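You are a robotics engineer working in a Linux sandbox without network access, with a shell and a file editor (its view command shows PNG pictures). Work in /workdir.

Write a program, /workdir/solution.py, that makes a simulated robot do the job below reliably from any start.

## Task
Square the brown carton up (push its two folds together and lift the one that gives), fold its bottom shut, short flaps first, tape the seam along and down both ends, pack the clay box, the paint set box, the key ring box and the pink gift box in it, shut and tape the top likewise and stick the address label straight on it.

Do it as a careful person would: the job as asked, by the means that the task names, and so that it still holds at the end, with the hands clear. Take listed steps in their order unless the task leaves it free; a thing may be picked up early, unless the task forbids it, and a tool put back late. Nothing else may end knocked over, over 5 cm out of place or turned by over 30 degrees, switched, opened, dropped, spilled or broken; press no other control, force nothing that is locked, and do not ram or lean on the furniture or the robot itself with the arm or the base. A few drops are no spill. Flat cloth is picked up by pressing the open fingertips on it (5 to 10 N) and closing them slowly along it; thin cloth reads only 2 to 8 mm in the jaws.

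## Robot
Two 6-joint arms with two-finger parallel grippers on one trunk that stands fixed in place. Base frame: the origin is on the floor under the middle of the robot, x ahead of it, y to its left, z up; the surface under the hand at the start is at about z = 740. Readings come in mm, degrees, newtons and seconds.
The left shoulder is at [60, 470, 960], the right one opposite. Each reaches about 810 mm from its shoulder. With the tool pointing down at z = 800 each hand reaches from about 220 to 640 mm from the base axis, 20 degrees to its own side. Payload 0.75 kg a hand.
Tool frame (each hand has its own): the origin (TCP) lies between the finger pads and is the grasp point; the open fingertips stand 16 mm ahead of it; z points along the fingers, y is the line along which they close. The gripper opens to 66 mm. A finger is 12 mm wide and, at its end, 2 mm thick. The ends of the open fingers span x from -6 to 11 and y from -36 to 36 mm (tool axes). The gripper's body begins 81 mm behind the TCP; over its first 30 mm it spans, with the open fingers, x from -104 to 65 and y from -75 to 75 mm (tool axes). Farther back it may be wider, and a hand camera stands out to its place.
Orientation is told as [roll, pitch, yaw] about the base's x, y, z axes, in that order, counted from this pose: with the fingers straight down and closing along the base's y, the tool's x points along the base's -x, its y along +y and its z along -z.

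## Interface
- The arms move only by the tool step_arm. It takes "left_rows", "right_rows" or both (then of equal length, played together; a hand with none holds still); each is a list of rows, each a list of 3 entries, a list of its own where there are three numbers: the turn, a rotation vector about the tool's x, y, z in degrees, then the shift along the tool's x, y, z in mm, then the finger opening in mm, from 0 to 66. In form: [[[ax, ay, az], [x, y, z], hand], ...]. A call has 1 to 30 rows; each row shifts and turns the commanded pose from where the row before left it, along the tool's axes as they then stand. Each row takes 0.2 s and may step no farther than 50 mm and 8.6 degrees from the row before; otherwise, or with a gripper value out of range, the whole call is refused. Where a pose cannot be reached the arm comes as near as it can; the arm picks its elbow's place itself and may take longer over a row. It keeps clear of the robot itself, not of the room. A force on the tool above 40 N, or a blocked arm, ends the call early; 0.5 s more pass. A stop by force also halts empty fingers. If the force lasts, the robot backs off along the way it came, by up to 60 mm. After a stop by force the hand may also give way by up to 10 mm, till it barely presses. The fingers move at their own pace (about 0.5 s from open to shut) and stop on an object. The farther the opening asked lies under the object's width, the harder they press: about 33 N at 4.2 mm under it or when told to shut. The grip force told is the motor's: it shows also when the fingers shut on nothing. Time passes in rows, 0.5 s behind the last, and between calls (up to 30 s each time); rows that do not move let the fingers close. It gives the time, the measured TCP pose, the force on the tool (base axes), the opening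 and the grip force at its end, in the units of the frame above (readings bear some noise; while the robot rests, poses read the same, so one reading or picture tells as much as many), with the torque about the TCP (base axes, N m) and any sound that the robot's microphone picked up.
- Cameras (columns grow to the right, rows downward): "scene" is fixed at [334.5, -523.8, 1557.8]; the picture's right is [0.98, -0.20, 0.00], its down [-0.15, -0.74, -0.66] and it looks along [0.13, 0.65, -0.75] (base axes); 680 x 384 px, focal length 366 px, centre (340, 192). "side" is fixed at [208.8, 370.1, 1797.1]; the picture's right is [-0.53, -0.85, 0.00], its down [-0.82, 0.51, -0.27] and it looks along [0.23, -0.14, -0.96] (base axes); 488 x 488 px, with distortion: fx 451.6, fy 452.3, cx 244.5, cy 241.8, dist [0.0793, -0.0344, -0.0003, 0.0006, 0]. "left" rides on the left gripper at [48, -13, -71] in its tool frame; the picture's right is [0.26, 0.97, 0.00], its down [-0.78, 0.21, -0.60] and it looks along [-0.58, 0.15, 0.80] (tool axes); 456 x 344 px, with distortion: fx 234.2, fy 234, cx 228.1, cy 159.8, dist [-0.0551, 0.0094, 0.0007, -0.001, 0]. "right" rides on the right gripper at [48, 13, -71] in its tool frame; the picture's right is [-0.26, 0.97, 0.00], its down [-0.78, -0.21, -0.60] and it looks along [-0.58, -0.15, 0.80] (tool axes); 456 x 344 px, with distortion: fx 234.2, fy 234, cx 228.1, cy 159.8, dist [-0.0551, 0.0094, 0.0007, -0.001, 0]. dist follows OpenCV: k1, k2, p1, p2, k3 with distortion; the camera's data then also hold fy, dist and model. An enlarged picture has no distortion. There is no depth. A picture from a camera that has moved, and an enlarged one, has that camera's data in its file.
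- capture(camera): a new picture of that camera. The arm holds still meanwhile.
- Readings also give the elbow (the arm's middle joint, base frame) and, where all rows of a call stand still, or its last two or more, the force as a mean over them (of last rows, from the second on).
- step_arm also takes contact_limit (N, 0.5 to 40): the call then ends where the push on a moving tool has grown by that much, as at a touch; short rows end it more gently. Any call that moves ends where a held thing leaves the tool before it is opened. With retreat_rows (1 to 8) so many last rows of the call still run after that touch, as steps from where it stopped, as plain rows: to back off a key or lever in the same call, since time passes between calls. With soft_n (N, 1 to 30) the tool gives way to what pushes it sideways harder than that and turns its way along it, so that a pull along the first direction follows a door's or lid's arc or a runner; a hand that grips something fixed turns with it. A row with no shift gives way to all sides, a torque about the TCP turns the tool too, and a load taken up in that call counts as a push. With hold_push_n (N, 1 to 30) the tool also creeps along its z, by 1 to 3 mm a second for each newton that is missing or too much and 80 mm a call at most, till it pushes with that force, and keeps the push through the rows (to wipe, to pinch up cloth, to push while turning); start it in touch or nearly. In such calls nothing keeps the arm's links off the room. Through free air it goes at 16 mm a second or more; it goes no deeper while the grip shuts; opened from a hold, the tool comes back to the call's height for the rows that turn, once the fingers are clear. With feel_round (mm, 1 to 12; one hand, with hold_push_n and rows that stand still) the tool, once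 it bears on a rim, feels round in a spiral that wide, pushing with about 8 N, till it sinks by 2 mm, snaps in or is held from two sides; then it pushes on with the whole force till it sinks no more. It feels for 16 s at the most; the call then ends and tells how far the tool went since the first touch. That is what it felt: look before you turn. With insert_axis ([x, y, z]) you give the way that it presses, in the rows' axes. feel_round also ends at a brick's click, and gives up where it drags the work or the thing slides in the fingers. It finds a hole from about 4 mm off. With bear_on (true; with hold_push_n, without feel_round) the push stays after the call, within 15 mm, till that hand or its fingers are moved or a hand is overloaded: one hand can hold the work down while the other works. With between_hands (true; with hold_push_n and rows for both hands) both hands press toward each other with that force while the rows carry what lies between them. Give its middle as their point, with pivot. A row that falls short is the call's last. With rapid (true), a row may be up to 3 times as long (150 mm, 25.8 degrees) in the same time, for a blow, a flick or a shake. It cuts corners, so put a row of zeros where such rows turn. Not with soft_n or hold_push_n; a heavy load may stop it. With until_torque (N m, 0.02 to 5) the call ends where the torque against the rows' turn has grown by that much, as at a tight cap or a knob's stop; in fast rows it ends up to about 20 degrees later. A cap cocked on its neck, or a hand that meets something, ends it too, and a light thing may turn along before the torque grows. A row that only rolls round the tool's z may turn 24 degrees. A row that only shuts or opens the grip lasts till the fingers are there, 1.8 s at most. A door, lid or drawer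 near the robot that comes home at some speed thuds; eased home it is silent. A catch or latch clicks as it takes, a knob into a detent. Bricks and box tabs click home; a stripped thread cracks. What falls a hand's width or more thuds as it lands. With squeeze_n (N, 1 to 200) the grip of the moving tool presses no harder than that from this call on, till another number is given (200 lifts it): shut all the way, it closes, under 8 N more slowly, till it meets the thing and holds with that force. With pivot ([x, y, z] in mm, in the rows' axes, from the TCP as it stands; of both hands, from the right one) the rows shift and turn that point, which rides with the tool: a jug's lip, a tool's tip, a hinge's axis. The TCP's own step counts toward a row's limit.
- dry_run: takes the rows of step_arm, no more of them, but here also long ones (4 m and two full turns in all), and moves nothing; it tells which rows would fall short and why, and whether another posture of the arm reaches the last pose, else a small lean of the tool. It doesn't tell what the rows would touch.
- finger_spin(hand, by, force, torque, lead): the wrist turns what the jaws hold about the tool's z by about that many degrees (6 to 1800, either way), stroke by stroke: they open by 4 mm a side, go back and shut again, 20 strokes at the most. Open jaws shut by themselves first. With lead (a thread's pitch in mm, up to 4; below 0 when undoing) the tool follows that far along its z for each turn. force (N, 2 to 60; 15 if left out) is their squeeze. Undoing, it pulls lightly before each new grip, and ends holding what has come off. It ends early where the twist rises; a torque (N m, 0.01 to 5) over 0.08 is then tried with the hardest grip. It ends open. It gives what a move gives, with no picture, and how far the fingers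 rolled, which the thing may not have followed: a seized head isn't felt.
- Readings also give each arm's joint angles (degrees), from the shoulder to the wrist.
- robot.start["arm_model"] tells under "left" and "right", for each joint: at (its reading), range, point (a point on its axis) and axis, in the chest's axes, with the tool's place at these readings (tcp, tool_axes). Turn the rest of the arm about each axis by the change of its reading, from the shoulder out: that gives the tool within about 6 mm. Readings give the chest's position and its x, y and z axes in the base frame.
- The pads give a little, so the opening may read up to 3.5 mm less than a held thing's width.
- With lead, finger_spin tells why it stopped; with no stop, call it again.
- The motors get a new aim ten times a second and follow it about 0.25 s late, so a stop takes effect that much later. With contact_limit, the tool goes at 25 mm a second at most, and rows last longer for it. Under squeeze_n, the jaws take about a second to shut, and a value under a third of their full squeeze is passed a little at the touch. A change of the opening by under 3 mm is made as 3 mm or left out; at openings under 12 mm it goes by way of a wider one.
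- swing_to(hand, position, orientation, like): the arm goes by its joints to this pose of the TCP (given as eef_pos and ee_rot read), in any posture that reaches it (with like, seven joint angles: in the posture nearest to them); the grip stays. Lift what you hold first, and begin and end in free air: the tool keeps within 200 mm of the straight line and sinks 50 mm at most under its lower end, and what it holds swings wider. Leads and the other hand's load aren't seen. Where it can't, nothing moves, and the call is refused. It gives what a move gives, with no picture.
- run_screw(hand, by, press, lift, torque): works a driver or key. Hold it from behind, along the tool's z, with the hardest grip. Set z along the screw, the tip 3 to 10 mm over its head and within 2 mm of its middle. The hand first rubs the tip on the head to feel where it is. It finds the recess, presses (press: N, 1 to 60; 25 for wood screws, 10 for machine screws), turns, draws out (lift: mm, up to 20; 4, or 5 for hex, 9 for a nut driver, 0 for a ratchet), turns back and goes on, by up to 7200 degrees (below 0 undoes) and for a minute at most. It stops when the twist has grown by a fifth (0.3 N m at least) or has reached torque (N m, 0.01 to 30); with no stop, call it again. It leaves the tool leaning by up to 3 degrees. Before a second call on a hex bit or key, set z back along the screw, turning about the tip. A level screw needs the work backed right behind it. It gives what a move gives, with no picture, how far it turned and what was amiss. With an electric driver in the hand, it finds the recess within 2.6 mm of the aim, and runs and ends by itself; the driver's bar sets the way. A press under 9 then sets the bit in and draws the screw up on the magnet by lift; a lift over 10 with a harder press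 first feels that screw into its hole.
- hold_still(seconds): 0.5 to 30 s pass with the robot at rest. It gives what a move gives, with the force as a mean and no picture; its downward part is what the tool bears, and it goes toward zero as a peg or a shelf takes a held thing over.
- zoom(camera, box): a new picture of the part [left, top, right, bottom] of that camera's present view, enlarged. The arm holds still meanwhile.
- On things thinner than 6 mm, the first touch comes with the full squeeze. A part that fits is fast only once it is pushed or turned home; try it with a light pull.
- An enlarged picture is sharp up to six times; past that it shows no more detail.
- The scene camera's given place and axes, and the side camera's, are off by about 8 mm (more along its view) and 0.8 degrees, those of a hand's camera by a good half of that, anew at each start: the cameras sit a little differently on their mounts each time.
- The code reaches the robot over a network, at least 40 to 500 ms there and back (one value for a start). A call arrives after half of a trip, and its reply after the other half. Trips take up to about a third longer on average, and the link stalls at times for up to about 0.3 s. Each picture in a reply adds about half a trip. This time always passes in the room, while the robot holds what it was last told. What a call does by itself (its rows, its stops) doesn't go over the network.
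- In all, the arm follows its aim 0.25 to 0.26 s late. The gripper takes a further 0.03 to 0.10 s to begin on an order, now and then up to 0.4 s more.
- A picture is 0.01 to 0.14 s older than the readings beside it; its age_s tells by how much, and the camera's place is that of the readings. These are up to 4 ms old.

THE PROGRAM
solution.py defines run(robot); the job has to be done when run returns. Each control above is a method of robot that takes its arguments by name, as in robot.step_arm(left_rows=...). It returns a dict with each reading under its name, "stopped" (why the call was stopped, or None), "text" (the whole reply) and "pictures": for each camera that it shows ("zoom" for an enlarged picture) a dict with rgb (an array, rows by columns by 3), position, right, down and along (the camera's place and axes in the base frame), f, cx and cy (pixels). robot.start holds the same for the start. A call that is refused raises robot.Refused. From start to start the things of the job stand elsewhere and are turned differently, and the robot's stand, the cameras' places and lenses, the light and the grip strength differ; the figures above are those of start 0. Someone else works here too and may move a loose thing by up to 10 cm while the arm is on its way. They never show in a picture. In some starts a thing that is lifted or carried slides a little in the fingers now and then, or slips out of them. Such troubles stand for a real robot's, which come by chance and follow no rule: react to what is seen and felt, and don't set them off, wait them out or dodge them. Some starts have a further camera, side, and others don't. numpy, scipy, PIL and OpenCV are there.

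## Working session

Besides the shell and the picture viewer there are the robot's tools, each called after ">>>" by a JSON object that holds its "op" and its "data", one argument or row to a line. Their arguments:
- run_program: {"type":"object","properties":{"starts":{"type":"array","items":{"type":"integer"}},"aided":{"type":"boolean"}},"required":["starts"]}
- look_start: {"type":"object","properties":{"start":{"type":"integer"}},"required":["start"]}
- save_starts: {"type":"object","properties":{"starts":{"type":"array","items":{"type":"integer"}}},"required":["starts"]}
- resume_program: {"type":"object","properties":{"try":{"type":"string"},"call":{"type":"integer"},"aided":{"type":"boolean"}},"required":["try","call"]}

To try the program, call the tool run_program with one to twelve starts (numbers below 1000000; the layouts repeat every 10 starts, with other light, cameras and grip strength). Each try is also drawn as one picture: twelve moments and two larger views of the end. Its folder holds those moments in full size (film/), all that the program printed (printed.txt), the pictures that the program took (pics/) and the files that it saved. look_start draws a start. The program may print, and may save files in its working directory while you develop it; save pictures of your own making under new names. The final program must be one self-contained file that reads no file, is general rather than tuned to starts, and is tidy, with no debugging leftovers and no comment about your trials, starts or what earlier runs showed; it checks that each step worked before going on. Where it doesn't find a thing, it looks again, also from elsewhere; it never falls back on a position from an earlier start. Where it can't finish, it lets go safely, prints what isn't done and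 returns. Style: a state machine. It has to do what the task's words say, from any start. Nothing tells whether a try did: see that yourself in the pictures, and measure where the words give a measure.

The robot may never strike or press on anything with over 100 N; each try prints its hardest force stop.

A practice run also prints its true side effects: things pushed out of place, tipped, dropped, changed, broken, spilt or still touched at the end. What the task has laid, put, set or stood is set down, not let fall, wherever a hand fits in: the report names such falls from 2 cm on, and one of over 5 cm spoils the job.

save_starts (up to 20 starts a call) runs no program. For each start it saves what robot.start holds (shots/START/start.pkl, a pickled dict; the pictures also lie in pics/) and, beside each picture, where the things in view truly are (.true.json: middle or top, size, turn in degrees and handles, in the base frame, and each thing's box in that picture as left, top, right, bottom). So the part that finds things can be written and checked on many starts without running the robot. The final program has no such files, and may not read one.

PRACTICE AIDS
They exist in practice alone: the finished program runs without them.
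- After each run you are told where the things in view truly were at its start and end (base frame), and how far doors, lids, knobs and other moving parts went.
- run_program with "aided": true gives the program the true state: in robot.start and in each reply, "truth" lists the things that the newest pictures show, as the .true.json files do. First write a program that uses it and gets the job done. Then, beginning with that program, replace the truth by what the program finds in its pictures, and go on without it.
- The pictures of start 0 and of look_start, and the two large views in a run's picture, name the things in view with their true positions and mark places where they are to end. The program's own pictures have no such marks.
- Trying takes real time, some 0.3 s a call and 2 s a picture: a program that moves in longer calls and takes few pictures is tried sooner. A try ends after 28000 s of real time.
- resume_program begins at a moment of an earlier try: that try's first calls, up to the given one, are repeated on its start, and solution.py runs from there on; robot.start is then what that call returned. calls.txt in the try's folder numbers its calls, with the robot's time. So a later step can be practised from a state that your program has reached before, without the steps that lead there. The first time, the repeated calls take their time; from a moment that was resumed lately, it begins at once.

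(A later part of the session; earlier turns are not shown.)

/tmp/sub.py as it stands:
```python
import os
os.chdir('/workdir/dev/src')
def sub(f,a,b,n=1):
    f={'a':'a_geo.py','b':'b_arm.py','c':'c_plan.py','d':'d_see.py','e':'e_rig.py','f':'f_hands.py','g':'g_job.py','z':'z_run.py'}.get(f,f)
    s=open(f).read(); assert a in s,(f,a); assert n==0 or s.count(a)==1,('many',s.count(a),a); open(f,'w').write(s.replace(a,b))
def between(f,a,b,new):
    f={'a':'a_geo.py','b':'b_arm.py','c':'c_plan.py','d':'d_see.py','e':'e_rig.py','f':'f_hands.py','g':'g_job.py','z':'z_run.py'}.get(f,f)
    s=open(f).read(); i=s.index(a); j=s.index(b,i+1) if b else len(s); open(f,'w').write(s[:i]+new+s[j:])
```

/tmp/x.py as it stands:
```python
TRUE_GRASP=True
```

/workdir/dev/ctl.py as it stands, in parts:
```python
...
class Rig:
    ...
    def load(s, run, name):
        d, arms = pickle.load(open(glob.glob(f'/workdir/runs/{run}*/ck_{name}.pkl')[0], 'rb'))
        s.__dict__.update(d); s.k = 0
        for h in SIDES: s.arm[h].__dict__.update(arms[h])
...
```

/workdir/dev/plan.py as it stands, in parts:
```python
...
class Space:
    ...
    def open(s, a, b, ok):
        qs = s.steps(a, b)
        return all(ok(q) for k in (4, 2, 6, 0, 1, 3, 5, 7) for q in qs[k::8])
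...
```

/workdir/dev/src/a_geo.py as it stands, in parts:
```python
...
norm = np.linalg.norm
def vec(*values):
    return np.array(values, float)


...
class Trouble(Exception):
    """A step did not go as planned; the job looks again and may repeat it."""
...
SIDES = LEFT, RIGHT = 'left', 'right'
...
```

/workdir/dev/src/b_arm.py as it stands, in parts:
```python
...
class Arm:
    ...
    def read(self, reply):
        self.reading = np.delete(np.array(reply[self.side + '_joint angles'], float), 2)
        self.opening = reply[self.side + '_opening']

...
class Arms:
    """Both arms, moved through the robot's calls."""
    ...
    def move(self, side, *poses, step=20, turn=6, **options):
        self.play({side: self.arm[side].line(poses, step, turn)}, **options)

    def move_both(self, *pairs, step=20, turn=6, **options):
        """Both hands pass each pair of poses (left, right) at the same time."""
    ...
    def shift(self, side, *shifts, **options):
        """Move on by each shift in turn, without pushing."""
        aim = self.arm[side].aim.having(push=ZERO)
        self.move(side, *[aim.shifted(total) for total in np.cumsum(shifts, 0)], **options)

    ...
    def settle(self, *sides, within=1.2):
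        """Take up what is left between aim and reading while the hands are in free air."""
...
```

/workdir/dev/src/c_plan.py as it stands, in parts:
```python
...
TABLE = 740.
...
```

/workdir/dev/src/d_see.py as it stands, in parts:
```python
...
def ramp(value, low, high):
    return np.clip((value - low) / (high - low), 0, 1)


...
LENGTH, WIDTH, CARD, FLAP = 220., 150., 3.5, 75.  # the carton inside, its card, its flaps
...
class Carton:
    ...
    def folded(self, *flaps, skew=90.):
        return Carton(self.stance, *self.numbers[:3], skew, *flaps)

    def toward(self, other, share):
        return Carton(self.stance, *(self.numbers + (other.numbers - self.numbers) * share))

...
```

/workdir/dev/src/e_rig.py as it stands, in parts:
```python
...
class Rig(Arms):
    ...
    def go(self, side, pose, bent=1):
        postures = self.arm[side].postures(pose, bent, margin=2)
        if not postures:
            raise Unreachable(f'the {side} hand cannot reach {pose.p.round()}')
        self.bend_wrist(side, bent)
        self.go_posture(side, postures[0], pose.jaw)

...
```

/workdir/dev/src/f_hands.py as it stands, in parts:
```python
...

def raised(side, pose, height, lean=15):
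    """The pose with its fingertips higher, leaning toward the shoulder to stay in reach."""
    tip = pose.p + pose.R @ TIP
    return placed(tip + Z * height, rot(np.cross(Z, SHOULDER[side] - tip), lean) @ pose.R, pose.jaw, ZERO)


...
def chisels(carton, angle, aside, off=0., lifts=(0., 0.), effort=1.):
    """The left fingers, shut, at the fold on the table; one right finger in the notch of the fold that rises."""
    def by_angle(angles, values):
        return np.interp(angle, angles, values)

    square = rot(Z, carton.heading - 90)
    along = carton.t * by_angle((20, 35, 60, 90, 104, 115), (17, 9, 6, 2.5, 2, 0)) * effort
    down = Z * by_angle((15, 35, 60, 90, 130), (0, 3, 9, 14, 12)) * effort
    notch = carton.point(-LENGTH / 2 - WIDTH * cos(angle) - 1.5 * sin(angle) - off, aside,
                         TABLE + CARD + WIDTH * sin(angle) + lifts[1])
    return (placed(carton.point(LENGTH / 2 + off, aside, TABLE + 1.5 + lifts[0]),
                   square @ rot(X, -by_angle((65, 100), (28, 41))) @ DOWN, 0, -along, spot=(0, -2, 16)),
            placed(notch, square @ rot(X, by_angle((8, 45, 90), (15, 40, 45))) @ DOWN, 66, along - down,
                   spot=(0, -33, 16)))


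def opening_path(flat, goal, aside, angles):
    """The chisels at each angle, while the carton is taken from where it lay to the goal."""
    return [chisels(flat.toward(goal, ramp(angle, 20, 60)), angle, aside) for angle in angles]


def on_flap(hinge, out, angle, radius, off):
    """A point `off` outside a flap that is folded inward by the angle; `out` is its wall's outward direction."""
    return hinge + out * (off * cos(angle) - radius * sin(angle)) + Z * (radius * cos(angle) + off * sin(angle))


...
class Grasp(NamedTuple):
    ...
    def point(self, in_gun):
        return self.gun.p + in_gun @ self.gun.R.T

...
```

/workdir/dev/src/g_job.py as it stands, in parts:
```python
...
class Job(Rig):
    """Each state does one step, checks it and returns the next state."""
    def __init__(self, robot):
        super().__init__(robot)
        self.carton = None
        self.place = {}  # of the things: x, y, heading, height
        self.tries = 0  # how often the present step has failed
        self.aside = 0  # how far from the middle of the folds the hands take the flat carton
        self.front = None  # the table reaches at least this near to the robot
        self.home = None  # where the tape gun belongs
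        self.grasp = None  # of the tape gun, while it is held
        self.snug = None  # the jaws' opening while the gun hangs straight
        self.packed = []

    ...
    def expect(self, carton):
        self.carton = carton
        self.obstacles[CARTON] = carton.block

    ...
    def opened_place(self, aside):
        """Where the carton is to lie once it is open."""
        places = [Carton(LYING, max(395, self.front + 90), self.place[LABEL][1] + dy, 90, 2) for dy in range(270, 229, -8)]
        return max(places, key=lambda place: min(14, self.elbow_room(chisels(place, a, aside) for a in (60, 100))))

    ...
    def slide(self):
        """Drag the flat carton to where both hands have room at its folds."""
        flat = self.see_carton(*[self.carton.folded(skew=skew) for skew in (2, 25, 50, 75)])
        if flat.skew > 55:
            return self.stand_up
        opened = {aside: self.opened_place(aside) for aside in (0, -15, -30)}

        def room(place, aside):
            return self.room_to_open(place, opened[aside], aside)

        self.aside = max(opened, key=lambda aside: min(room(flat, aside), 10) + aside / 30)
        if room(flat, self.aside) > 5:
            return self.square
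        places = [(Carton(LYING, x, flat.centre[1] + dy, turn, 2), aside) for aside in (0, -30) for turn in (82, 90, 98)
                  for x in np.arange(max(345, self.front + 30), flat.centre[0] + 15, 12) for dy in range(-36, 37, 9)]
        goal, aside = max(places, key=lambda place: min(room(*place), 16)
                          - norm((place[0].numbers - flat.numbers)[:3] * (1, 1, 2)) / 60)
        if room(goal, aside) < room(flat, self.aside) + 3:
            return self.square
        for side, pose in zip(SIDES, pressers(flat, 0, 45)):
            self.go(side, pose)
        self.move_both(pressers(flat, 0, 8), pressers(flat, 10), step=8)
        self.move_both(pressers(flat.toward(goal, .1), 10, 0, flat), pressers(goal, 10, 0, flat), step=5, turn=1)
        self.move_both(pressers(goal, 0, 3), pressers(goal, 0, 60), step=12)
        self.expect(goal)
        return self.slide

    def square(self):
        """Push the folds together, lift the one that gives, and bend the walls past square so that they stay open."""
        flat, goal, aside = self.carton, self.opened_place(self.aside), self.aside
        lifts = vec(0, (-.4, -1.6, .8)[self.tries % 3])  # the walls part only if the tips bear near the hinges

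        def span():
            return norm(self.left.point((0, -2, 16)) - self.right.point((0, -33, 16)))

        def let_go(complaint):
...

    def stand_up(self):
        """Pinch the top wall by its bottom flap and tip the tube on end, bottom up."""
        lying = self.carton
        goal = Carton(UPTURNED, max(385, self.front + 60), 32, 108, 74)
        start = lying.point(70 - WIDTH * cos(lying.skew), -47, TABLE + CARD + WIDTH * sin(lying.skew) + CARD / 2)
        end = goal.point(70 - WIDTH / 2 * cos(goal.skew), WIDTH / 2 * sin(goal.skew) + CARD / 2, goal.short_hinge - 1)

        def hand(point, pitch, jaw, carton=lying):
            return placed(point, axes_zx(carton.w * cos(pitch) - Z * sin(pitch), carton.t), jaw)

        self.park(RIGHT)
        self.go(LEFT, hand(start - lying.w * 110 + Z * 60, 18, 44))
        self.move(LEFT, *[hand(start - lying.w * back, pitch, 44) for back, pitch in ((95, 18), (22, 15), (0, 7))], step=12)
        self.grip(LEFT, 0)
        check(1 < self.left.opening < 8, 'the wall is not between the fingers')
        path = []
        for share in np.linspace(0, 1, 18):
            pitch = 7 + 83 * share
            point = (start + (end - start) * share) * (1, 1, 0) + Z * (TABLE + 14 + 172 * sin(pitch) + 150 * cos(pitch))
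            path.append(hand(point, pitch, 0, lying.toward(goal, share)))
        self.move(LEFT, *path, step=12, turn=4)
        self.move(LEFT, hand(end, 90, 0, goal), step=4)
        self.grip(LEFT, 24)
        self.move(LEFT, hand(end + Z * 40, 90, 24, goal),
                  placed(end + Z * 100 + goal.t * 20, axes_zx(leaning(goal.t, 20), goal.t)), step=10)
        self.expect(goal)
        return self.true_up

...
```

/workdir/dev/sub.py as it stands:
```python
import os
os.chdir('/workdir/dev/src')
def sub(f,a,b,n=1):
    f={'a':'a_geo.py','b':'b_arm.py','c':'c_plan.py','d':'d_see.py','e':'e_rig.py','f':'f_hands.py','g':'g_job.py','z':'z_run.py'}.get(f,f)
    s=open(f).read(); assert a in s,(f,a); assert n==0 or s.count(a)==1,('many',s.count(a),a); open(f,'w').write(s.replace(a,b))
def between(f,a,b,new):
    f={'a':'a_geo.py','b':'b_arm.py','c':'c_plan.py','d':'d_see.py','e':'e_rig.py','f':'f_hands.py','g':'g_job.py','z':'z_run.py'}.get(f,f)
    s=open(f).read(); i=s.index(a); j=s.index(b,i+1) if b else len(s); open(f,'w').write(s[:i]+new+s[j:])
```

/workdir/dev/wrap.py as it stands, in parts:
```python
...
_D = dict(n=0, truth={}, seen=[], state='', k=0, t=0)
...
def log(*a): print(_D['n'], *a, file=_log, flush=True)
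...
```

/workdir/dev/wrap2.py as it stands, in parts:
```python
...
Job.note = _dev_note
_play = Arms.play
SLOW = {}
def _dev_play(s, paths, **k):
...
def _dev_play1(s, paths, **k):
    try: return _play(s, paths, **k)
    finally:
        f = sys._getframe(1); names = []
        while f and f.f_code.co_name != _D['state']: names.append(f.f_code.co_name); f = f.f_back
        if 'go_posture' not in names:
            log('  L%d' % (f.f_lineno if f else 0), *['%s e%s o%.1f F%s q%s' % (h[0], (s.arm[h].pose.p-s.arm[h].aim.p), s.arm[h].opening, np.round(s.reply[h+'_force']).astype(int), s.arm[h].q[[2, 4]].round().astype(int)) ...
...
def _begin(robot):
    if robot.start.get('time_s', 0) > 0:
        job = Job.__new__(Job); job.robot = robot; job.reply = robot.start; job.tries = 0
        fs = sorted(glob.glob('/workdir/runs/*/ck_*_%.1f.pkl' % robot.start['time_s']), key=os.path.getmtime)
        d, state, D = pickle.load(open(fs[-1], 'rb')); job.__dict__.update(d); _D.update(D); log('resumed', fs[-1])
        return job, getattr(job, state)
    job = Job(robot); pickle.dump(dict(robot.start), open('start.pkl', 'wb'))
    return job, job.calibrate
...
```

View /workdir/pics/m.png

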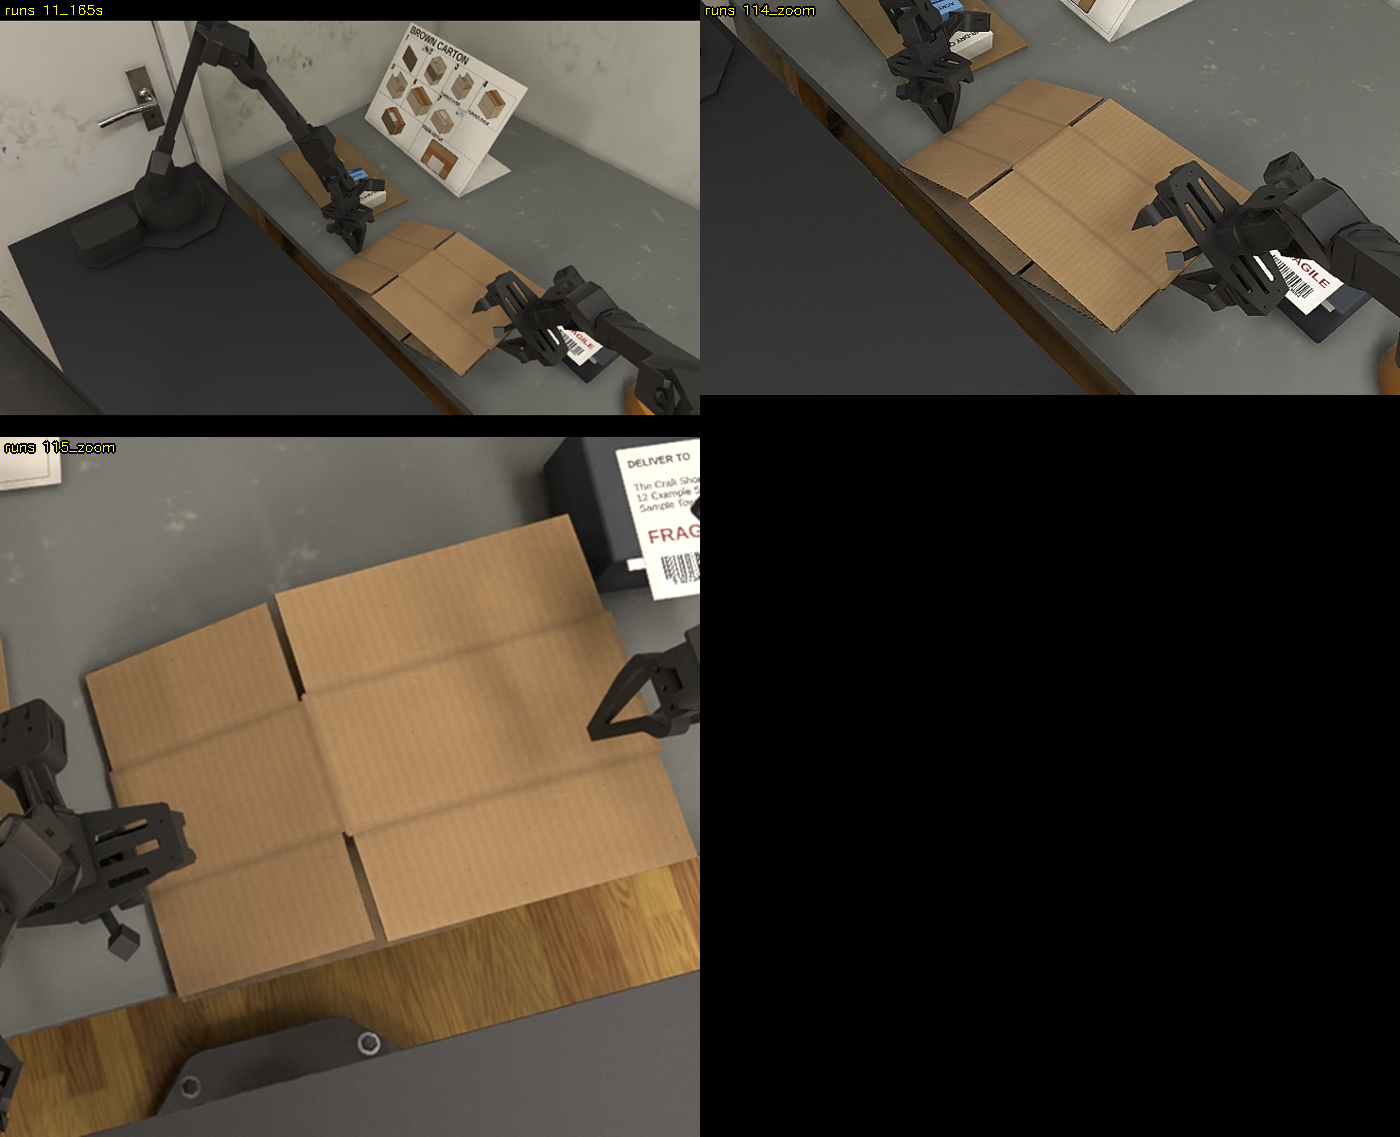

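```bash
cd /workdir/dev; python3 - <<'EOF'
exec(open('/workdir/dev/sub.py').read())
between('f','def opening_path','def on_flap','''def opening_path(flat, goal, aside, angles, lifts=(0., 0.)):
    """The chisels at each angle, while the carton is taken from where it lay to the goal."""
    start = max(22, flat.skew)
    return [chisels(flat.toward(goal, ramp(angle, start, start + 38)), angle, aside, 0, lifts) for angle in angles]


''')
sub('f','TABLE + 1.5 + lifts[0]','TABLE + 2.5 + lifts[0]')
sub('f','spot=(0, -2, 16)','spot=CHISEL_EDGES[0]')
sub('f','spot=(0, -33, 16)','spot=CHISEL_EDGES[1]')
sub('f','def raised(','CHISEL_EDGES = vec(0, -2, 16), vec(0, -33, 16)\n\n\ndef raised(')
between('g','    def square(self):','    def stand_up','''    def chisel_edges(self):
        return np.array([self.arm[side].point(edge) for side, edge in zip(SIDES, CHISEL_EDGES)])

    def part_walls(self):
        """Start the flat carton opening. Its walls part only if the fingertips bear at the height of the hinges."""
        flat, aside = self.carton, self.aside

        def span():
            return norm(np.subtract(*self.chisel_edges()))

        def let_go(complaint):
            self.move_both(chisels(flat, 2, aside, 2, lifts, 0), chisels(flat, 2, aside, 7, lifts + 60, 0), step=8)
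            raise Trouble(complaint)

        self.move_both(chisels(flat, 2, aside, 7, (8, 2), 0), step=12)
        self.move_both(chisels(flat, 2, aside, 7, (-4, -12), 0), step=2.5)
        self.table_error = self.chisel_edges()[:, 2] - TABLE - (1.9, .5)
        lifts = self.table_error + (0, (-.4, -1.6, .8)[self.tries % 3])
        self.move_both(chisels(flat, 2, aside, 7, lifts + (2, 3), 0), chisels(flat, 2, aside, 6, lifts, 0), step=3)
        self.settle(*SIDES, within=1)
        self.move_both(chisels(flat, 2, aside, -2.5, lifts, 0), chisels(flat, 2, aside, -2.5, lifts, .3), step=2)
        if span() < LENGTH + WIDTH - 7:
            let_go('a fingertip has missed its fold')
        self.move_both(chisels(flat, 2, aside, 0, lifts))
        closed = span()
        self.move_both(*[chisels(flat, angle, aside, 0, lifts) for angle in (2.5, 3, 3.5, *range(4, 22))])
        if closed < LENGTH + WIDTH - 12 or not 3 < closed - span() < 16:
            self.move_both(*[chisels(flat, angle, aside, 0, lifts, .3 + angle / 60) for angle in range(20, 1, -2)])
            let_go('the walls did not part')

    def square(self):
        """Push the folds together, lift the one that gives, and bend the walls past square so that they stay open."""
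        flat, goal, aside = self.carton, self.opened_place(self.aside), self.aside
        first = flat.skew if flat.skew > 7 else 2
        for side, pose in zip(SIDES, chisels(flat, first, aside, 7, (60, 60), 0)):
            self.go(side, pose)
        if first == 2:
            self.part_walls()
        else:
            self.move_both(chisels(flat, first, aside, 7, self.table_error, 0), step=8)
            self.settle(*SIDES)
            self.move_both(chisels(flat, first, aside, -2, self.table_error, .3), step=2)
        lifts = self.table_error + (1, 0)
        self.move_both(*opening_path(flat, goal, aside, np.arange(max(first, 20) + 2, 102, 2.5), lifts))
        self.shift(LEFT, goal.t * 12 + Z * 12, goal.t * 30 + Z * 60, goal.t * 70 + Z * 70, step=12)
        self.move(RIGHT, *[chisels(goal, angle, aside)[1] for angle in (*range(104, 133, 4), *range(128, 99, -4))])
        self.move(RIGHT, *[chisels(goal, angle, aside, 2, (0, -3), 0)[1] for angle in range(96, 71, -3)], step=4)
        self.shift(RIGHT, Z * 50 - goal.t * 40)
        self.expect(goal.folded(skew=74))
        return self.slide

''')
sub('g','''        if flat.skew > 55:
            return self.stand_up
''','''        if flat.skew > 65:
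            return self.stand_up
''')
sub('g','if room(flat, self.aside) > 5:','if room(flat, self.aside) > 5 or flat.skew > 7:')
sub('g','''        self.front = None  #''','''        self.table_error = np.zeros(2)  # how much too high each hand takes the table to be
        self.front = None  #''')
sub('../wrap2.py',"job.tries = 0\n","job.tries = 0; job.__dict__.update({k: v for k, v in Job(type('R', (), dict(start=pickle.load(open(glob.glob('/workdir/runs/*/start.pkl')[0], 'rb'))))).__dict__.items() if k not in ('robot', 'reply')})\n")
sub('../wrap2.py',"""    def _dummy""" if False else "_play = Arms.play\n","""_part = Job.part_walls
def _dev_part(s):
    try: _part(s)
    finally: log('   table_error', s.table_error)
Job.part_walls = _dev_part
_play = Arms.play
""")
sub('../wrap2.py',"while f and f.f_code.co_name != _D['state']:","while f and f.f_code.co_name not in (_D['state'], 'part_walls', 'press_wall'):")
EOF
cd /workdir/dev; ./mk.sh wrap.py wrap2.py /tmp/x.py; python3 dry2.py 2 | head -5
```

```text
ended in smooth_label
  stand_up left room 6 room0@1382 [292  36 894];
  fetch_gun right q5 15 @1508 [ 538 -187 1267]; joint 4 @1499 [ 404 -448  762];
  tape_first_end right q5 18 @1542 [ 550 -195 1191];
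  tape_seam right q5 18 @1557 [ 398  -10 1127]; other 1 @1562 [ 265   98 1031];
```

>>> {"op": "run_program", "data": {
  "starts": [20,22,25],
  "aided": true
}}

```text
start 20: the program ran to its end; ended at 703 s after 357 calls; force stops 0; side effects: none; picture: runs/095_start20/film.png
truly, at the start (base frame, mm): brown carton middle [430.0, 100.0, 742.0], turned -90.0 degrees; clay box middle [522.0, 544.0, 765.0], turned 9.0 degrees; brown carton inside top [385.0, 100.0, 818.0], turned -90.0 degrees; paint set box middle [530.0, 464.0, 763.0], turned 2.0 degrees; key ring box middle [538.0, 385.0, 761.0], turned 12.0 degrees; pink gift box middle [545.0, 305.0, 767.0], turned -1.0 degrees; address label middle [469.0, -250.0, 815.0], turned -90.0 degrees; brown carton back bottom flap middle [341.0, -50.0, 751.0], turned to 0.0 degrees (shut 90.0, open 0.0); brown carton back wall middle [430.0, -50.0, 751.0], turned to 178.0 degrees (shut 90.0, open 0.0); brown carton front bottom flap middle [341.0, 100.0, 742.0], turned to 0.0 degrees (shut 90.0, open 0.0); order ware board middle [529.0, 424.0, 744.0], turned 6.0 degrees; brown carton left bottom flap middle [345.0, 135.0, 748.0], turned to 0.0 degrees (shut 90.0, open 0.0); brown carton left wall middle [430.0, 135.0, 748.0], turned to 2.0 degrees (shut 90.0, open 0.0); brown carton back top flap middle [519.0, -50.0, 751.0], turned to 0.0 degrees (shut 90.0, open 0.0); brown carton front top flap middle [519.0, 100.0, 742.0], turned to 0.0 degrees (shut 90.0, open 0.0); brown carton left top flap middle [515.0, 135.0, 748.0], turned to 0.0 degrees (shut 90.0, open 0.0)
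truly, at the end (base frame, mm): brown carton middle [331.0, -20.0, 792.0], turned 138.0 degrees; clay box middle [403.0, 61.0, 772.0], turned -42.0 degrees; brown carton inside top [382.0, 37.0, 748.0], turned 138.0 degrees; paint set box middle [358.0, 12.0, 770.0], turned -42.0 degrees; key ring box middle [538.0, 385.0, 761.0], turned 12.0 degrees; pink gift box middle [483.0, 291.0, 767.0], turned -1.0 degrees; address label middle [469.0, -250.0, 815.0], turned -90.0 degrees; order ware board middle [529.0, 424.0, 744.0], turned 6.0 degrees; carton leaflet middle [755.0, 350.0, 873.0], turned -90.0 degrees; brown carton back top flap middle [450.0, 123.0, 863.0], turned to -57.9 degrees (shut 90.0, open 0.0); brown carton back wall middle [428.0, 99.0, 792.0], turned to 92.6 degrees (shut 90.0, open 0.0); brown carton back bottom flap middle [403.0, 70.0, 742.0], turned to 90.6 degrees (shut 90.0, open 0.0); brown carton right bottom flap middle [325.0, 90.0, 752.0], turned to 99.0 degrees (shut 90.0, open 0.0); brown carton right wall middle [296.0, 114.0, 792.0], turned to 87.4 degrees (shut 90.0, open 0.0); brown carton right top flap middle [296.0, 114.0, 877.0], turned to -0.0 degrees (shut 90.0, open 0.0); red tape gun middle [460.0, -406.0, 769.0], turned -2.0 degrees
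truly, parts that move: brown carton back bottom flap turns from 90 (shut) to 0 (open) degrees: 0 at the start, -3.2 to 90.9 on the way, 90.6 at the end; brown carton back wall turns from 90 (shut) to 0 (open) degrees: 178 at the start, 70.3 to 178 on the way, 92.6 at the end; brown carton front bottom flap turns from 90 (shut) to 0 (open) degrees: 0 at the start, -3.3 to 91 on the way, 90.5 at the end; brown carton left bottom flap turns from 90 (shut) to 0 (open) degrees: 0 at the start, -1.3 to 172 on the way, 94.2 at the end; brown carton left wall turns from 90 (shut) to 0 (open) degrees: 2 at the start, 2 to 109.7 on the way, 87.4 at the end; brown carton back top flap turns from 90 (shut) to 0 (open) degrees: 0 at the start, -113.9 to 1.4 on the way, -57.9 at the end; brown carton front top flap turns from 90 (shut) to 0 (open) degrees: 0 at the start, -118.3 to 1.9 on the way, -60.1 at the end; brown carton left top flap turns from 90 (shut) to 0 (open) degrees: 0 at the start, 0 to 0 on the way, 0 at the end
FAILED pack Trouble('the pink gift box is not between the fingers')
ended in pack

start 22: the program ran to its end; ended at 568 s after 293 calls; force stops 0; side effects: clay box was let fall 2 cm into its place; picture: runs/095_start22/film.png
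truly, at the start (base frame, mm): clay box middle [449.0, 291.0, 765.0], turned 175.0 degrees; brown carton inside top [404.0, 92.0, 818.0], turned -97.0 degrees; paint set box middle [460.0, 370.0, 763.0], turned 168.0 degrees; key ring box middle [471.0, 449.0, 761.0], turned 178.0 degrees; pink gift box middle [482.0, 528.0, 767.0], turned 165.0 degrees; address label middle [481.0, -255.0, 815.0], turned -96.0 degrees; brown carton back bottom flap middle [342.0, -51.0, 751.0], turned to 0.0 degrees (shut 90.0, open 0.0); brown carton back wall middle [430.0, -62.0, 751.0], turned to 178.0 degrees (shut 90.0, open 0.0); brown carton front bottom flap middle [360.0, 98.0, 742.0], turned to 0.0 degrees (shut 90.0, open 0.0); brown carton left bottom flap middle [368.0, 132.0, 748.0], turned to 0.0 degrees (shut 90.0, open 0.0); brown carton left wall middle [452.0, 122.0, 748.0], turned to 2.0 degrees (shut 90.0, open 0.0); brown carton back top flap middle [518.0, -73.0, 751.0], turned to 0.0 degrees (shut 90.0, open 0.0); brown carton front top flap middle [536.0, 76.0, 742.0], turned to 0.0 degrees (shut 90.0, open 0.0); brown carton left top flap middle [537.0, 111.0, 748.0], turned to 0.0 degrees (shut 90.0, open 0.0); order ware board middle [471.0, 409.0, 744.0], turned 172.0 degrees; label feeder middle [507.0, -258.0, 777.0], turned -96.0 degrees
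truly, at the end (base frame, mm): brown carton middle [339.0, -33.0, 792.0], turned 139.0 degrees; clay box middle [447.0, 291.0, 765.0], turned 176.0 degrees; brown carton inside top [389.0, 25.0, 748.0], turned 139.0 degrees; paint set box middle [460.0, 370.0, 763.0], turned 168.0 degrees; key ring box middle [471.0, 449.0, 761.0], turned 178.0 degrees; pink gift box middle [482.0, 528.0, 767.0], turned 165.0 degrees; address label middle [481.0, -255.0, 815.0], turned -96.0 degrees; order ware board middle [471.0, 409.0, 744.0], turned 172.0 degrees; brown carton back top flap middle [455.0, 112.0, 864.0], turned to -55.9 degrees (shut 90.0, open 0.0); brown carton back wall middle [434.0, 88.0, 792.0], turned to 92.6 degrees (shut 90.0, open 0.0); brown carton right top flap middle [301.0, 100.0, 877.0], turned to -0.0 degrees (shut 90.0, open 0.0); brown carton right wall middle [302.0, 100.0, 792.0], turned to 87.4 degrees (shut 90.0, open 0.0); brown carton back bottom flap middle [409.0, 59.0, 742.0], turned to 90.4 degrees (shut 90.0, open 0.0); brown carton right bottom flap middle [331.0, 77.0, 753.0], turned to 100.7 degrees (shut 90.0, open 0.0); carton leaflet middle [772.0, 353.0, 873.0], turned -97.0 degrees; brown carton front bottom flap middle [364.0, -4.0, 742.0], turned to 90.4 degrees (shut 90.0, open 0.0)
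truly, parts that move: brown carton back bottom flap turns from 90 (shut) to 0 (open) degrees: 0 at the start, -3.4 to 90.6 on the way, 90.4 at the end; brown carton back wall turns from 90 (shut) to 0 (open) degrees: 178 at the start, 71.8 to 178 on the way, 92.6 at the end; brown carton front bottom flap turns from 90 (shut) to 0 (open) degrees: 0 at the start, -2 to 90.6 on the way, 90.4 at the end; brown carton left bottom flap turns from 90 (shut) to 0 (open) degrees: 0 at the start, -0.3 to 172 on the way, 100 at the end; brown carton left wall turns from 90 (shut) to 0 (open) degrees: 2 at the start, 2 to 108.2 on the way, 87.4 at the end; brown carton back top flap turns from 90 (shut) to 0 (open) degrees: 0 at the start, -110.3 to 1.3 on the way, -55.9 at the end; brown carton front top flap turns from 90 (shut) to 0 (open) degrees: 0 at the start, -118.9 to 2 on the way, -60.7 at the end; brown carton left top flap turns from 90 (shut) to 0 (open) degrees: 0 at the start, 0 to 0 on the way, 0 at the end
FAILED pack Stopped('stopped in row 3 (left hand): the held thing left the tool; the commanded pose is
ended in pack

start 25: the program ran to its end; ended at 693 s after 314 calls; force stops 1, the hardest at 40 N; side effects: ca paints is still touched; picture: runs/095_start25/film.png
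truly, at the start (base frame, mm): brown carton middle [480.0, 100.0, 742.0], turned -90.0 degrees; clay box middle [461.0, 574.0, 765.0], turned 0.0 degrees; brown carton inside top [435.0, 100.0, 818.0], turned -90.0 degrees; paint set box middle [458.0, 494.0, 763.0], turned -7.0 degrees; key ring box middle [454.0, 414.0, 761.0], turned 3.0 degrees; pink gift box middle [451.0, 334.0, 767.0], turned -10.0 degrees; address label middle [519.0, -250.0, 815.0], turned -90.0 degrees; red tape gun middle [505.0, -405.0, 769.0], turned 0.0 degrees; order ware board middle [451.0, 454.0, 744.0], turned -3.0 degrees; door lever middle [139.0, 671.0, 1021.0], turned to -0.0 degrees (shut 0.0, open 40.0); orange t-shirt middle [744.0, -658.0, 772.0], its own corners (two of the hem, then the upper outer ends) [[740.0, -579.0, 741.0], [748.0, -651.0, 741.0], [646.0, -707.0, 741.0], [821.0, -603.0, 741.0]], the middle of its top edge [722.0, -742.0, 745.0], 21% lying open; brown carton left bottom flap middle [395.0, 135.0, 748.0], turned to 0.0 degrees (shut 90.0, open 0.0); label feeder middle [545.0, -250.0, 777.0], turned -90.0 degrees; brown carton left wall middle [480.0, 135.0, 748.0], turned to 2.0 degrees (shut 90.0, open 0.0); brown carton front bottom flap middle [391.0, 100.0, 742.0], turned to 0.0 degrees (shut 90.0, open 0.0)
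truly, at the end (base frame, mm): brown carton middle [350.0, -23.0, 792.0], turned 139.0 degrees; clay box middle [422.0, 58.0, 772.0], turned -40.0 degrees; brown carton inside top [401.0, 35.0, 748.0], turned 139.0 degrees; paint set box middle [451.0, 544.0, 763.0], turned -6.0 degrees; key ring box middle [454.0, 414.0, 761.0], turned 3.0 degrees; pink gift box middle [451.0, 334.0, 767.0], turned -10.0 degrees; address label middle [519.0, -250.0, 815.0], turned -90.0 degrees; order ware board middle [451.0, 454.0, 744.0], turned -3.0 degrees; red tape gun middle [509.0, -407.0, 769.0], turned -2.0 degrees; carton leaflet middle [805.0, 350.0, 873.0], turned -90.0 degrees; brown carton back top flap middle [467.0, 121.0, 863.0], turned to -57.7 degrees (shut 90.0, open 0.0); brown carton back wall middle [446.0, 97.0, 792.0], turned to 92.6 degrees (shut 90.0, open 0.0); label feeder middle [545.0, -250.0, 777.0], turned -90.0 degrees; brown carton right wall middle [314.0, 111.0, 792.0], turned to 87.4 degrees (shut 90.0, open 0.0); brown carton right top flap middle [314.0, 111.0, 877.0], turned to 0.0 degrees (shut 90.0, open 0.0); brown carton right bottom flap middle [343.0, 87.0, 751.0], turned to 97.9 degrees (shut 90.0, open 0.0)
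truly, parts that move: door lever turns from 0 (shut) to 40 (open) degrees: -0 at the start, -0 to -0 on the way, -0 at the end; brown carton left bottom flap turns from 90 (shut) to 0 (open) degrees: 0 at the start, -0.6 to 172 on the way, 95.4 at the end; brown carton left wall turns from 90 (shut) to 0 (open) degrees: 2 at the start, 2 to 111.4 on the way, 87.4 at the end; brown carton front bottom flap turns from 90 (shut) to 0 (open) degrees: 0 at the start, 0 to 90.8 on the way, 90.5 at the end; brown carton left top flap turns from 90 (shut) to 0 (open) degrees: 0 at the start, 0 to 0 on the way, 0 at the end; brown carton front top flap turns from 90 (shut) to 0 (open) degrees: 0 at the start, -120.2 to 1 on the way, -62.2 at the end; brown carton back bottom flap turns from 90 (shut) to 0 (open) degrees: 0 at the start, -3 to 90.8 on the way, 90.5 at the end; brown carton back wall turns from 90 (shut) to 0 (open) degrees: 178 at the start, 68.6 to 178 on the way, 92.6 at the end
FAILED pack Stopped('stopped in row 1 (left hand): the force on the tool passed its limit at 40 N (the
ended in pack
```

```bash
cd /workdir; sed -n '/STATE square/,/STATE fetch_gun/p' runs/095_start20/log.txt | grep -E 'table_error|truth|STATE|L14[45]' | cut -c1-150;  sed -n '/STATE tape_first/,/STATE flip/p' runs/095_start20/log.txt | grep -E 'roller|grasp|STATE|fit|note|snap' | cut -c1-150
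```

```text
79 STATE square t 144.6
90    table_error [-1.7 -1.3]
96 STATE slide t 190.3
102    truth C[390.0, -4.0, 742.0] y-90.0 t0 Bw=110 lw=69 rw=69
102 STATE stand_up t 194.6
111 STATE true_up t 224.6
117    truth C[307.0, 38.0, 866.0] y-72.0 t90 fbf=0 Bbf=0 lw=70 rw=70 Bw=109
122 STATE true_up t 250.3
128    truth C[311.0, 8.0, 866.0] y-72.0 t90 lbf=-1 fbf=-1 rbf=0 Bbf=0 lw=80 rw=80 Bw=99
133 STATE true_up t 273.9
139    truth C[309.0, -8.0, 866.0] y-70.0 t90 lbf=0 fbf=-1 Bbf=0 lw=82 rw=82 Bw=97
139 STATE crease t 279.0
145 STATE shut t 300.0
151    truth C[363.0, -90.0, 866.0] y-41.0 t90 fbf=-1 Bbf=-1 lbf=114 rbf=114 lw=87 Bw=92 rw=87 ftf=0
154   L1443 l e[0.8 0.7 0.5] o0.0 F[-16  11  -4] q[48 73] r e[ 0.8 -0.7 -1.4] o0.0 F[-7 -5 -2] q[105  50]
155   L1444 l e[ 1.5 -0.5 -1. ] o0.0 F[ 17 -12   1] q[51 69] r e[ 0.2 -2.1 -1.9] o0.0 F[-5 -6  0] q[102  49]
156   L1445 l e[7.2 4.  3.4] o0.0 F[ 3  1 12] q[55 66] r e[ 2.4 -0.2  0.9] o0.0 F[ 2 -1 12] q[103  30]
157   L1448 l e[ 0.4 -0.3 -6. ] o0.0 F[ 2 -2 -6] q[51 69]
158   L1449 l e[ 0.1 -1.1  0.2] o0.0 F[-12   9  -3] q[43 76]
162    truth C[363.0, -90.0, 866.0] y-41.0 t90 fbf=90 rbf=113 Bbf=46 lbf=113 rw=87 Bw=92 lw=87 ftf=1
164   L1453 l e[12.2  8.4  1.5] o66.0 F[-1  8 24] q[85 38]
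165   L1455 r e[ 1.7  0.  -0.8] o0.0 F[ 7  6 -3] q[115  32]
165 STATE fetch_gun t 339.0
178 STATE tape_first_end t 373.4
183    fit 4 [ 81.7  -2.8 -14.1  -0.1] doubt [0.2 0.6 0.3 0.4] share 0.18 126
183    grasp [ 81.7  -2.8 -14.1   0. ] true [ 81.7   2.5 -15.1   0.    3.5] o 21.6 grip 33.1
184       roller s -142 w -0 z -35 aim (-142, -34, -55) push 0.0 give 0.0 dq [ 0.1 -0.4  0.2 -0.2 -0.1 -1.1] 
185       roller s -129 w -2 z -40 aim (-128, -34, -55) push 0.0 give 0.0 dq [-0.1  0.5 -0.3 -0.5 -0.3 -0.6] 
186       roller s -127 w -0 z -39 aim (-125, -34, -55) push 2.5 give 0.0 dq [-0.   0.3 -0.3 -0.2 -0.1 -1.1] 
187       roller s -126 w 0 z -41 aim (-125, np.float64(-33.31932937318675), -55) push 4.0 give 0.0 dq [ 0.2  0.3  0.   0.1 -0.1 -2. ] 
188       roller s -126 w -0 z -40 aim (-125, np.float64(-31.73018191669229), -55) push 5.5 give 0.0 dq [ 0.2  0.2  0.1  0.  -0.2 -2.2] RIP
189       roller s -125 w 1 z -30 aim (-125, np.float64(-19.64777165958583), -60) push 5.5 give 0.0 dq [ 0.5 -0.4  0.1 -0.2  0.  -4.2] 
190       roller s -125 w 0 z -30 aim (-125, np.float64(-18.021245863654883), -60) push 7.0 give 0.0 dq [ 0.5 -0.2  0.1 -0.1 -0.1 -4.2] 
191       roller s -125 w 0 z -30 aim (-125, np.float64(-16.5064793872956), -60) push 8.5 give 0.0 dq [ 0.5 -0.1 -0.1 -0.3 -0.1 -4.2] 
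192       roller s -121 w 0 z -17 aim (-125, np.float64(-2.1836049653944656), -64) push 8.5 give 0.0 dq [ 0.9 -0.5  0.2 -0.2 -0.2 -5.6] 
193       roller s -121 w 1 z -16 aim (-125, np.float64(4.83398381592724), -64) push 10.0 give 3.4 dq [ 0.9  0.1 -0.  -0.4 -0.1 -5.7] 
194       roller s -124 w 0 z -12 aim (-125, np.float64(13.730448673095452), -64) push 10.0 give 8.6 dq [ 0.8  0.4 -0.2 -0.7 -0.1 -6.4] 
195       roller s -128 w 1 z -7 aim (-125, np.float64(20.635082709583685), -64) push 10.0 give 13.8 dq [ 0.5  0.3  0.  -0.2  0.1 -7.3] RIP
196       roller s -120 w 0 z 15 aim (-125, np.float64(19.79790373868269), -64) push 1.5 give 15.5 dq [ 0.5  0.1 -0.1 -0.2 -0.3 -1.2] 
197       roller s -138 w -2 z 21 aim (-138, np.float64(19.79790373868269), -64) push 0.0 give 12.0 dq [-0.  -0.5 -0.  -0.5 -0.2 -0.5] 
199       roller s -108 w 0 z 33 aim (-110, 34, 0) push 0.0 give 0.0 dq [-0.   0.1  0.  -0.1 -0.1  0.5] 
199 STATE tape_seam t 409.6
203    fit 4 [ 85.3  -7.5 -14.6  -0. ] doubt [0.3 0.6 0.5 0.8] share 0.27 68
203    grasp [ 85.3  -7.5 -14.6   0. ] true [ 83.7  -0.7 -15.4   0.2   3.1] o 21.6 grip 33.0
204       roller s -97 w -0 z 11 aim (-97, 11, 0) push 10.0 give 0.0 dq [-0.3  0.3 -0.4 -1.2  0.   1.9] RIP
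205       roller s -85 w -1 z 11 aim (-82, np.float64(10.623303786208226), 0) push 12.0 give 0.0 dq [-0.5 -0.  -0.1 -1.3  0.   1.5] RIP
206       roller s -70 w -1 z 10 aim (-66, np.float64(10.623303786208226), 0) push 12.0 give 0.0 dq [-0.6  0.1 -0.  -0.6 -0.   1. ] RIP
207       roller s -53 w 0 z 11 aim (-50, np.float64(10.623303786208226), 0) push 12.0 give 0.0 dq [-0.4  0.  -0.   0.4 -0.1 -0.1] 
208       roller s -38 w -0 z 11 aim (-34, np.float64(10.623303786208226), 0) push 12.0 give 0.0 dq [-0.6 -0.   0.1 -0.5 -0.1  0.9] RIP
209       roller s -21 w -0 z 12 aim (-18, np.float64(10.623303786208226), 0) push 12.0 give 0.0 dq [-0.5 -0.1 -0.  -0.1  0.1  0.5] RIP
211       roller s -4 w 1 z 12 aim (-2, np.float64(10.623303786208226), 0) push 12.0 give 0.0 dq [-0.3 -0.1  0.1  1.9 -0.1 -1.2] RIP
212       roller s 8 w -1 z 12 aim (14, np.float64(10.623303786208226), 3.5) push 12.0 give 0.0 dq [-0.6 -0.4  0.2 -0.8  0.1  0.7] RIP
213       roller s 21 w 1 z 12 aim (30, np.float64(10.623303786208226), 7.5) push 12.0 give 0.0 dq [-0.7  0.1 -0.3  0.2  0.2 -0.9] RIP
214       roller s 36 w 1 z 13 aim (46, np.float64(10.623303786208226), 11.5) push 12.0 give 0.0 dq [-0.3 -0.  -0.3  1.5  0.  -3. ] 
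215       roller s 49 w 3 z 12 aim (62, np.float64(10.623303786208226), 15.5) push 12.0 give 0.0 dq [-0.6  0.2 -0.2 -0.5 -0.2 -1.8] RIP
216       roller s 65 w 2 z 12 aim (78, np.float64(10.623303786208226), 19.5) push 12.0 give 0.0 dq [-0.4  0.3 -0.3  0.6 -0.3 -3. ] RIP
217       roller s 82 w 1 z 13 aim (94, np.float64(10.623303786208226), 23.5) push 12.0 give 0.0 dq [-0.3  0.1 -0.1  0.1 -0.3 -2.7] RIP
218       roller s 97 w 1 z 11 aim (110, np.float64(10.623303786208226), 27.5) push 12.0 give 0.0 dq [-0.4  0.3 -0.1  0.1 -0.1 -2.9] 
219       roller s 100 w 0 z 12 aim (105, np.float64(10.623303786208226), np.float64(38.79999999999999)) push 4.6 give 0.0 dq [-0.2 -0.   0.1 -0.1 -0.
223       roller s 143 w -1 z 25 aim (140, 30, 60) push 0.0 give 0.0 dq [-0.  -0.3  0.4  0.1 -0.1  2. ] 
223 STATE tape_last_end t 453.5
224       roller s 144 w -2 z -12 aim (142, -10, 68) push 0.0 give 0.0 dq [ 0.1 -0.4  0.3  0.  -0.4  1.4] 
225       roller s 130 w -2 z -18 aim (128, -10, 68) push 0.0 give -0.0 dq [ 0.   0.3  0.2  0.  -0.1  1.6] 
226       roller s 127 w -2 z -22 aim (125, -10, 68) push 2.5 give -0.0 dq [-0.1  0.4  0.2  0.2 -0.2  2.3] 
227       roller s 125 w -2 z -20 aim (125, np.float64(-5.993860851980742), 68) push 4.0 give -0.0 dq [-0.3  0.3  0.4  0.2 -0.3  3. ] 
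228       roller s 123 w -1 z -17 aim (125, np.float64(-3.1541589700212285), 68) push 5.5 give -0.0 dq [-0.7  0.2  0.4 -0.1 -0.1  3.6] 
229       roller s 122 w 0 z -15 aim (125, np.float64(-1.7306483468628926), 68) push 7.0 give -0.0 dq [-0.9  0.1  0.3 -0.1 -0.2  3.9] RIP
230       roller s 121 w -0 z -22 aim (125, np.float64(-11.959748569157227), 63) push 7.0 give -1.7 dq [-0.9  0.2  0.   0.3 -0.4  2.7] 
231       roller s 119 w 1 z -26 aim (125, np.float64(-12.155315915503195), 63) push 8.5 give -3.4 dq [-1.4  0.   0.3  0.1 -0.3  4.5] 
232       roller s 119 w 1 z -27 aim (125, np.float64(-8.304748502565985), 63) push 10.0 give -6.9 dq [-1.7  0.1  0.6 -0.2 -0.4  6.1] 
233       roller s 118 w 2 z -24 aim (125, np.float64(-4.107019896422173), 63) push 10.0 give -10.3 dq [-1.8  0.2  0.3  0.1 -0.7  6.6] 
234       roller s 122 w 2 z -25 aim (125, np.float64(0.6036061130139956), 63) push 10.0 give -15.5 dq [-1.9  0.4  0.2  0.3 -0.4  7.8] 
235       roller s 133 w 1 z -22 aim (125, np.float64(7.684729186835455), 63) push 10.0 give -22.4 dq [-1.2  0.3  0.2  0.5 -0.2  9.2] 
236       roller s 144 w -0 z -20 aim (125, np.float64(10.9380725356379), 63) push 10.0 give -27.5 dq [-0.4  0.3 -0.1  0.5 -0.1 10.2] RIP
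237       roller s 143 w 1 z -17 aim (125, np.float64(7.2845850581387595), 63) push 10.0 give -27.5 dq [-0.3  0.  -0.1  0.1 -0.1  9.3] 
238       roller s 143 w -0 z -24 aim (125, np.float64(-9.645827488444297), 58) push 10.0 give -27.5 dq [ 0.4  0.2 -0.2 -0.  -0.2  5.9] 
239       roller s 143 w -1 z -30 aim (125, np.float64(-16.986307187909063), 58) push 10.0 give -27.5 dq [ 0.3 -0.3  0.  -0.1 -0.5  6.8] 
240       roller s 143 w -1 z -32 aim (125, np.float64(-21.716764685157898), 58) push 10.0 give -27.5 dq [ 0.3 -0.5 -0.   0.1 -0.2  6.3] RIP
241       roller s 143 w -1 z -37 aim (125, np.float64(-25.19556857871379), 58) push 10.0 give -27.5 dq [ 0.3 -0.5  0.2 -0.  -0.1  6.5] 
242       roller s 143 w -2 z -37 aim (125, np.float64(-26.381367694771313), 58) push 1.5 give -27.5 dq [ 0.6 -0.4  0.2  0.1 -0.1  5.4] 
243       roller s 143 w -2 z -31 aim (138, np.float64(-26.381367694771313), 58) push 0.0 give -27.5 dq [ 0.1 -0.5  0.6 -0.1  0.   2.4] 
244       roller s 191 w -2 z 37 aim (190, 45, 42) push 0.0 give -27.5 dq [-0.1  0.3  0.2  0.5 -0.   0.8] 
247       roller s 149 w -0 z 47 aim (150, 50, 10) push 0.0 give 0.0 dq [-0.1  0.2  0.   0.6 -0.1 -0.1] 
247 STATE return_gun t 494.2
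251    fit 4 [ 87.1 -13.7 -16.4  -0.1] doubt [0.3 0.6 0.4 0.8] share 0.35 77
251    grasp [ 87.1 -13.7 -16.4   0. ] true [ 85.6  -8.  -16.5  -2.6   3.4] o 22.0 grip 32.7
252   NOTE heard: snap
259    note tape gun [ 409.7 -421.4    0.4  765.9] [309.0, 33.0, 1104.0] 0.0
261    fit 1 [ 413.4 -421.6   -1.1  767.5] doubt [0.6 0.2 0.2 1.7] share 0.99 121
261    note tape gun [ 413.4 -421.6   -1.1  767.5] [460.0, -406.0, 769.0] -2.0
261 STATE flip t 526.3
```

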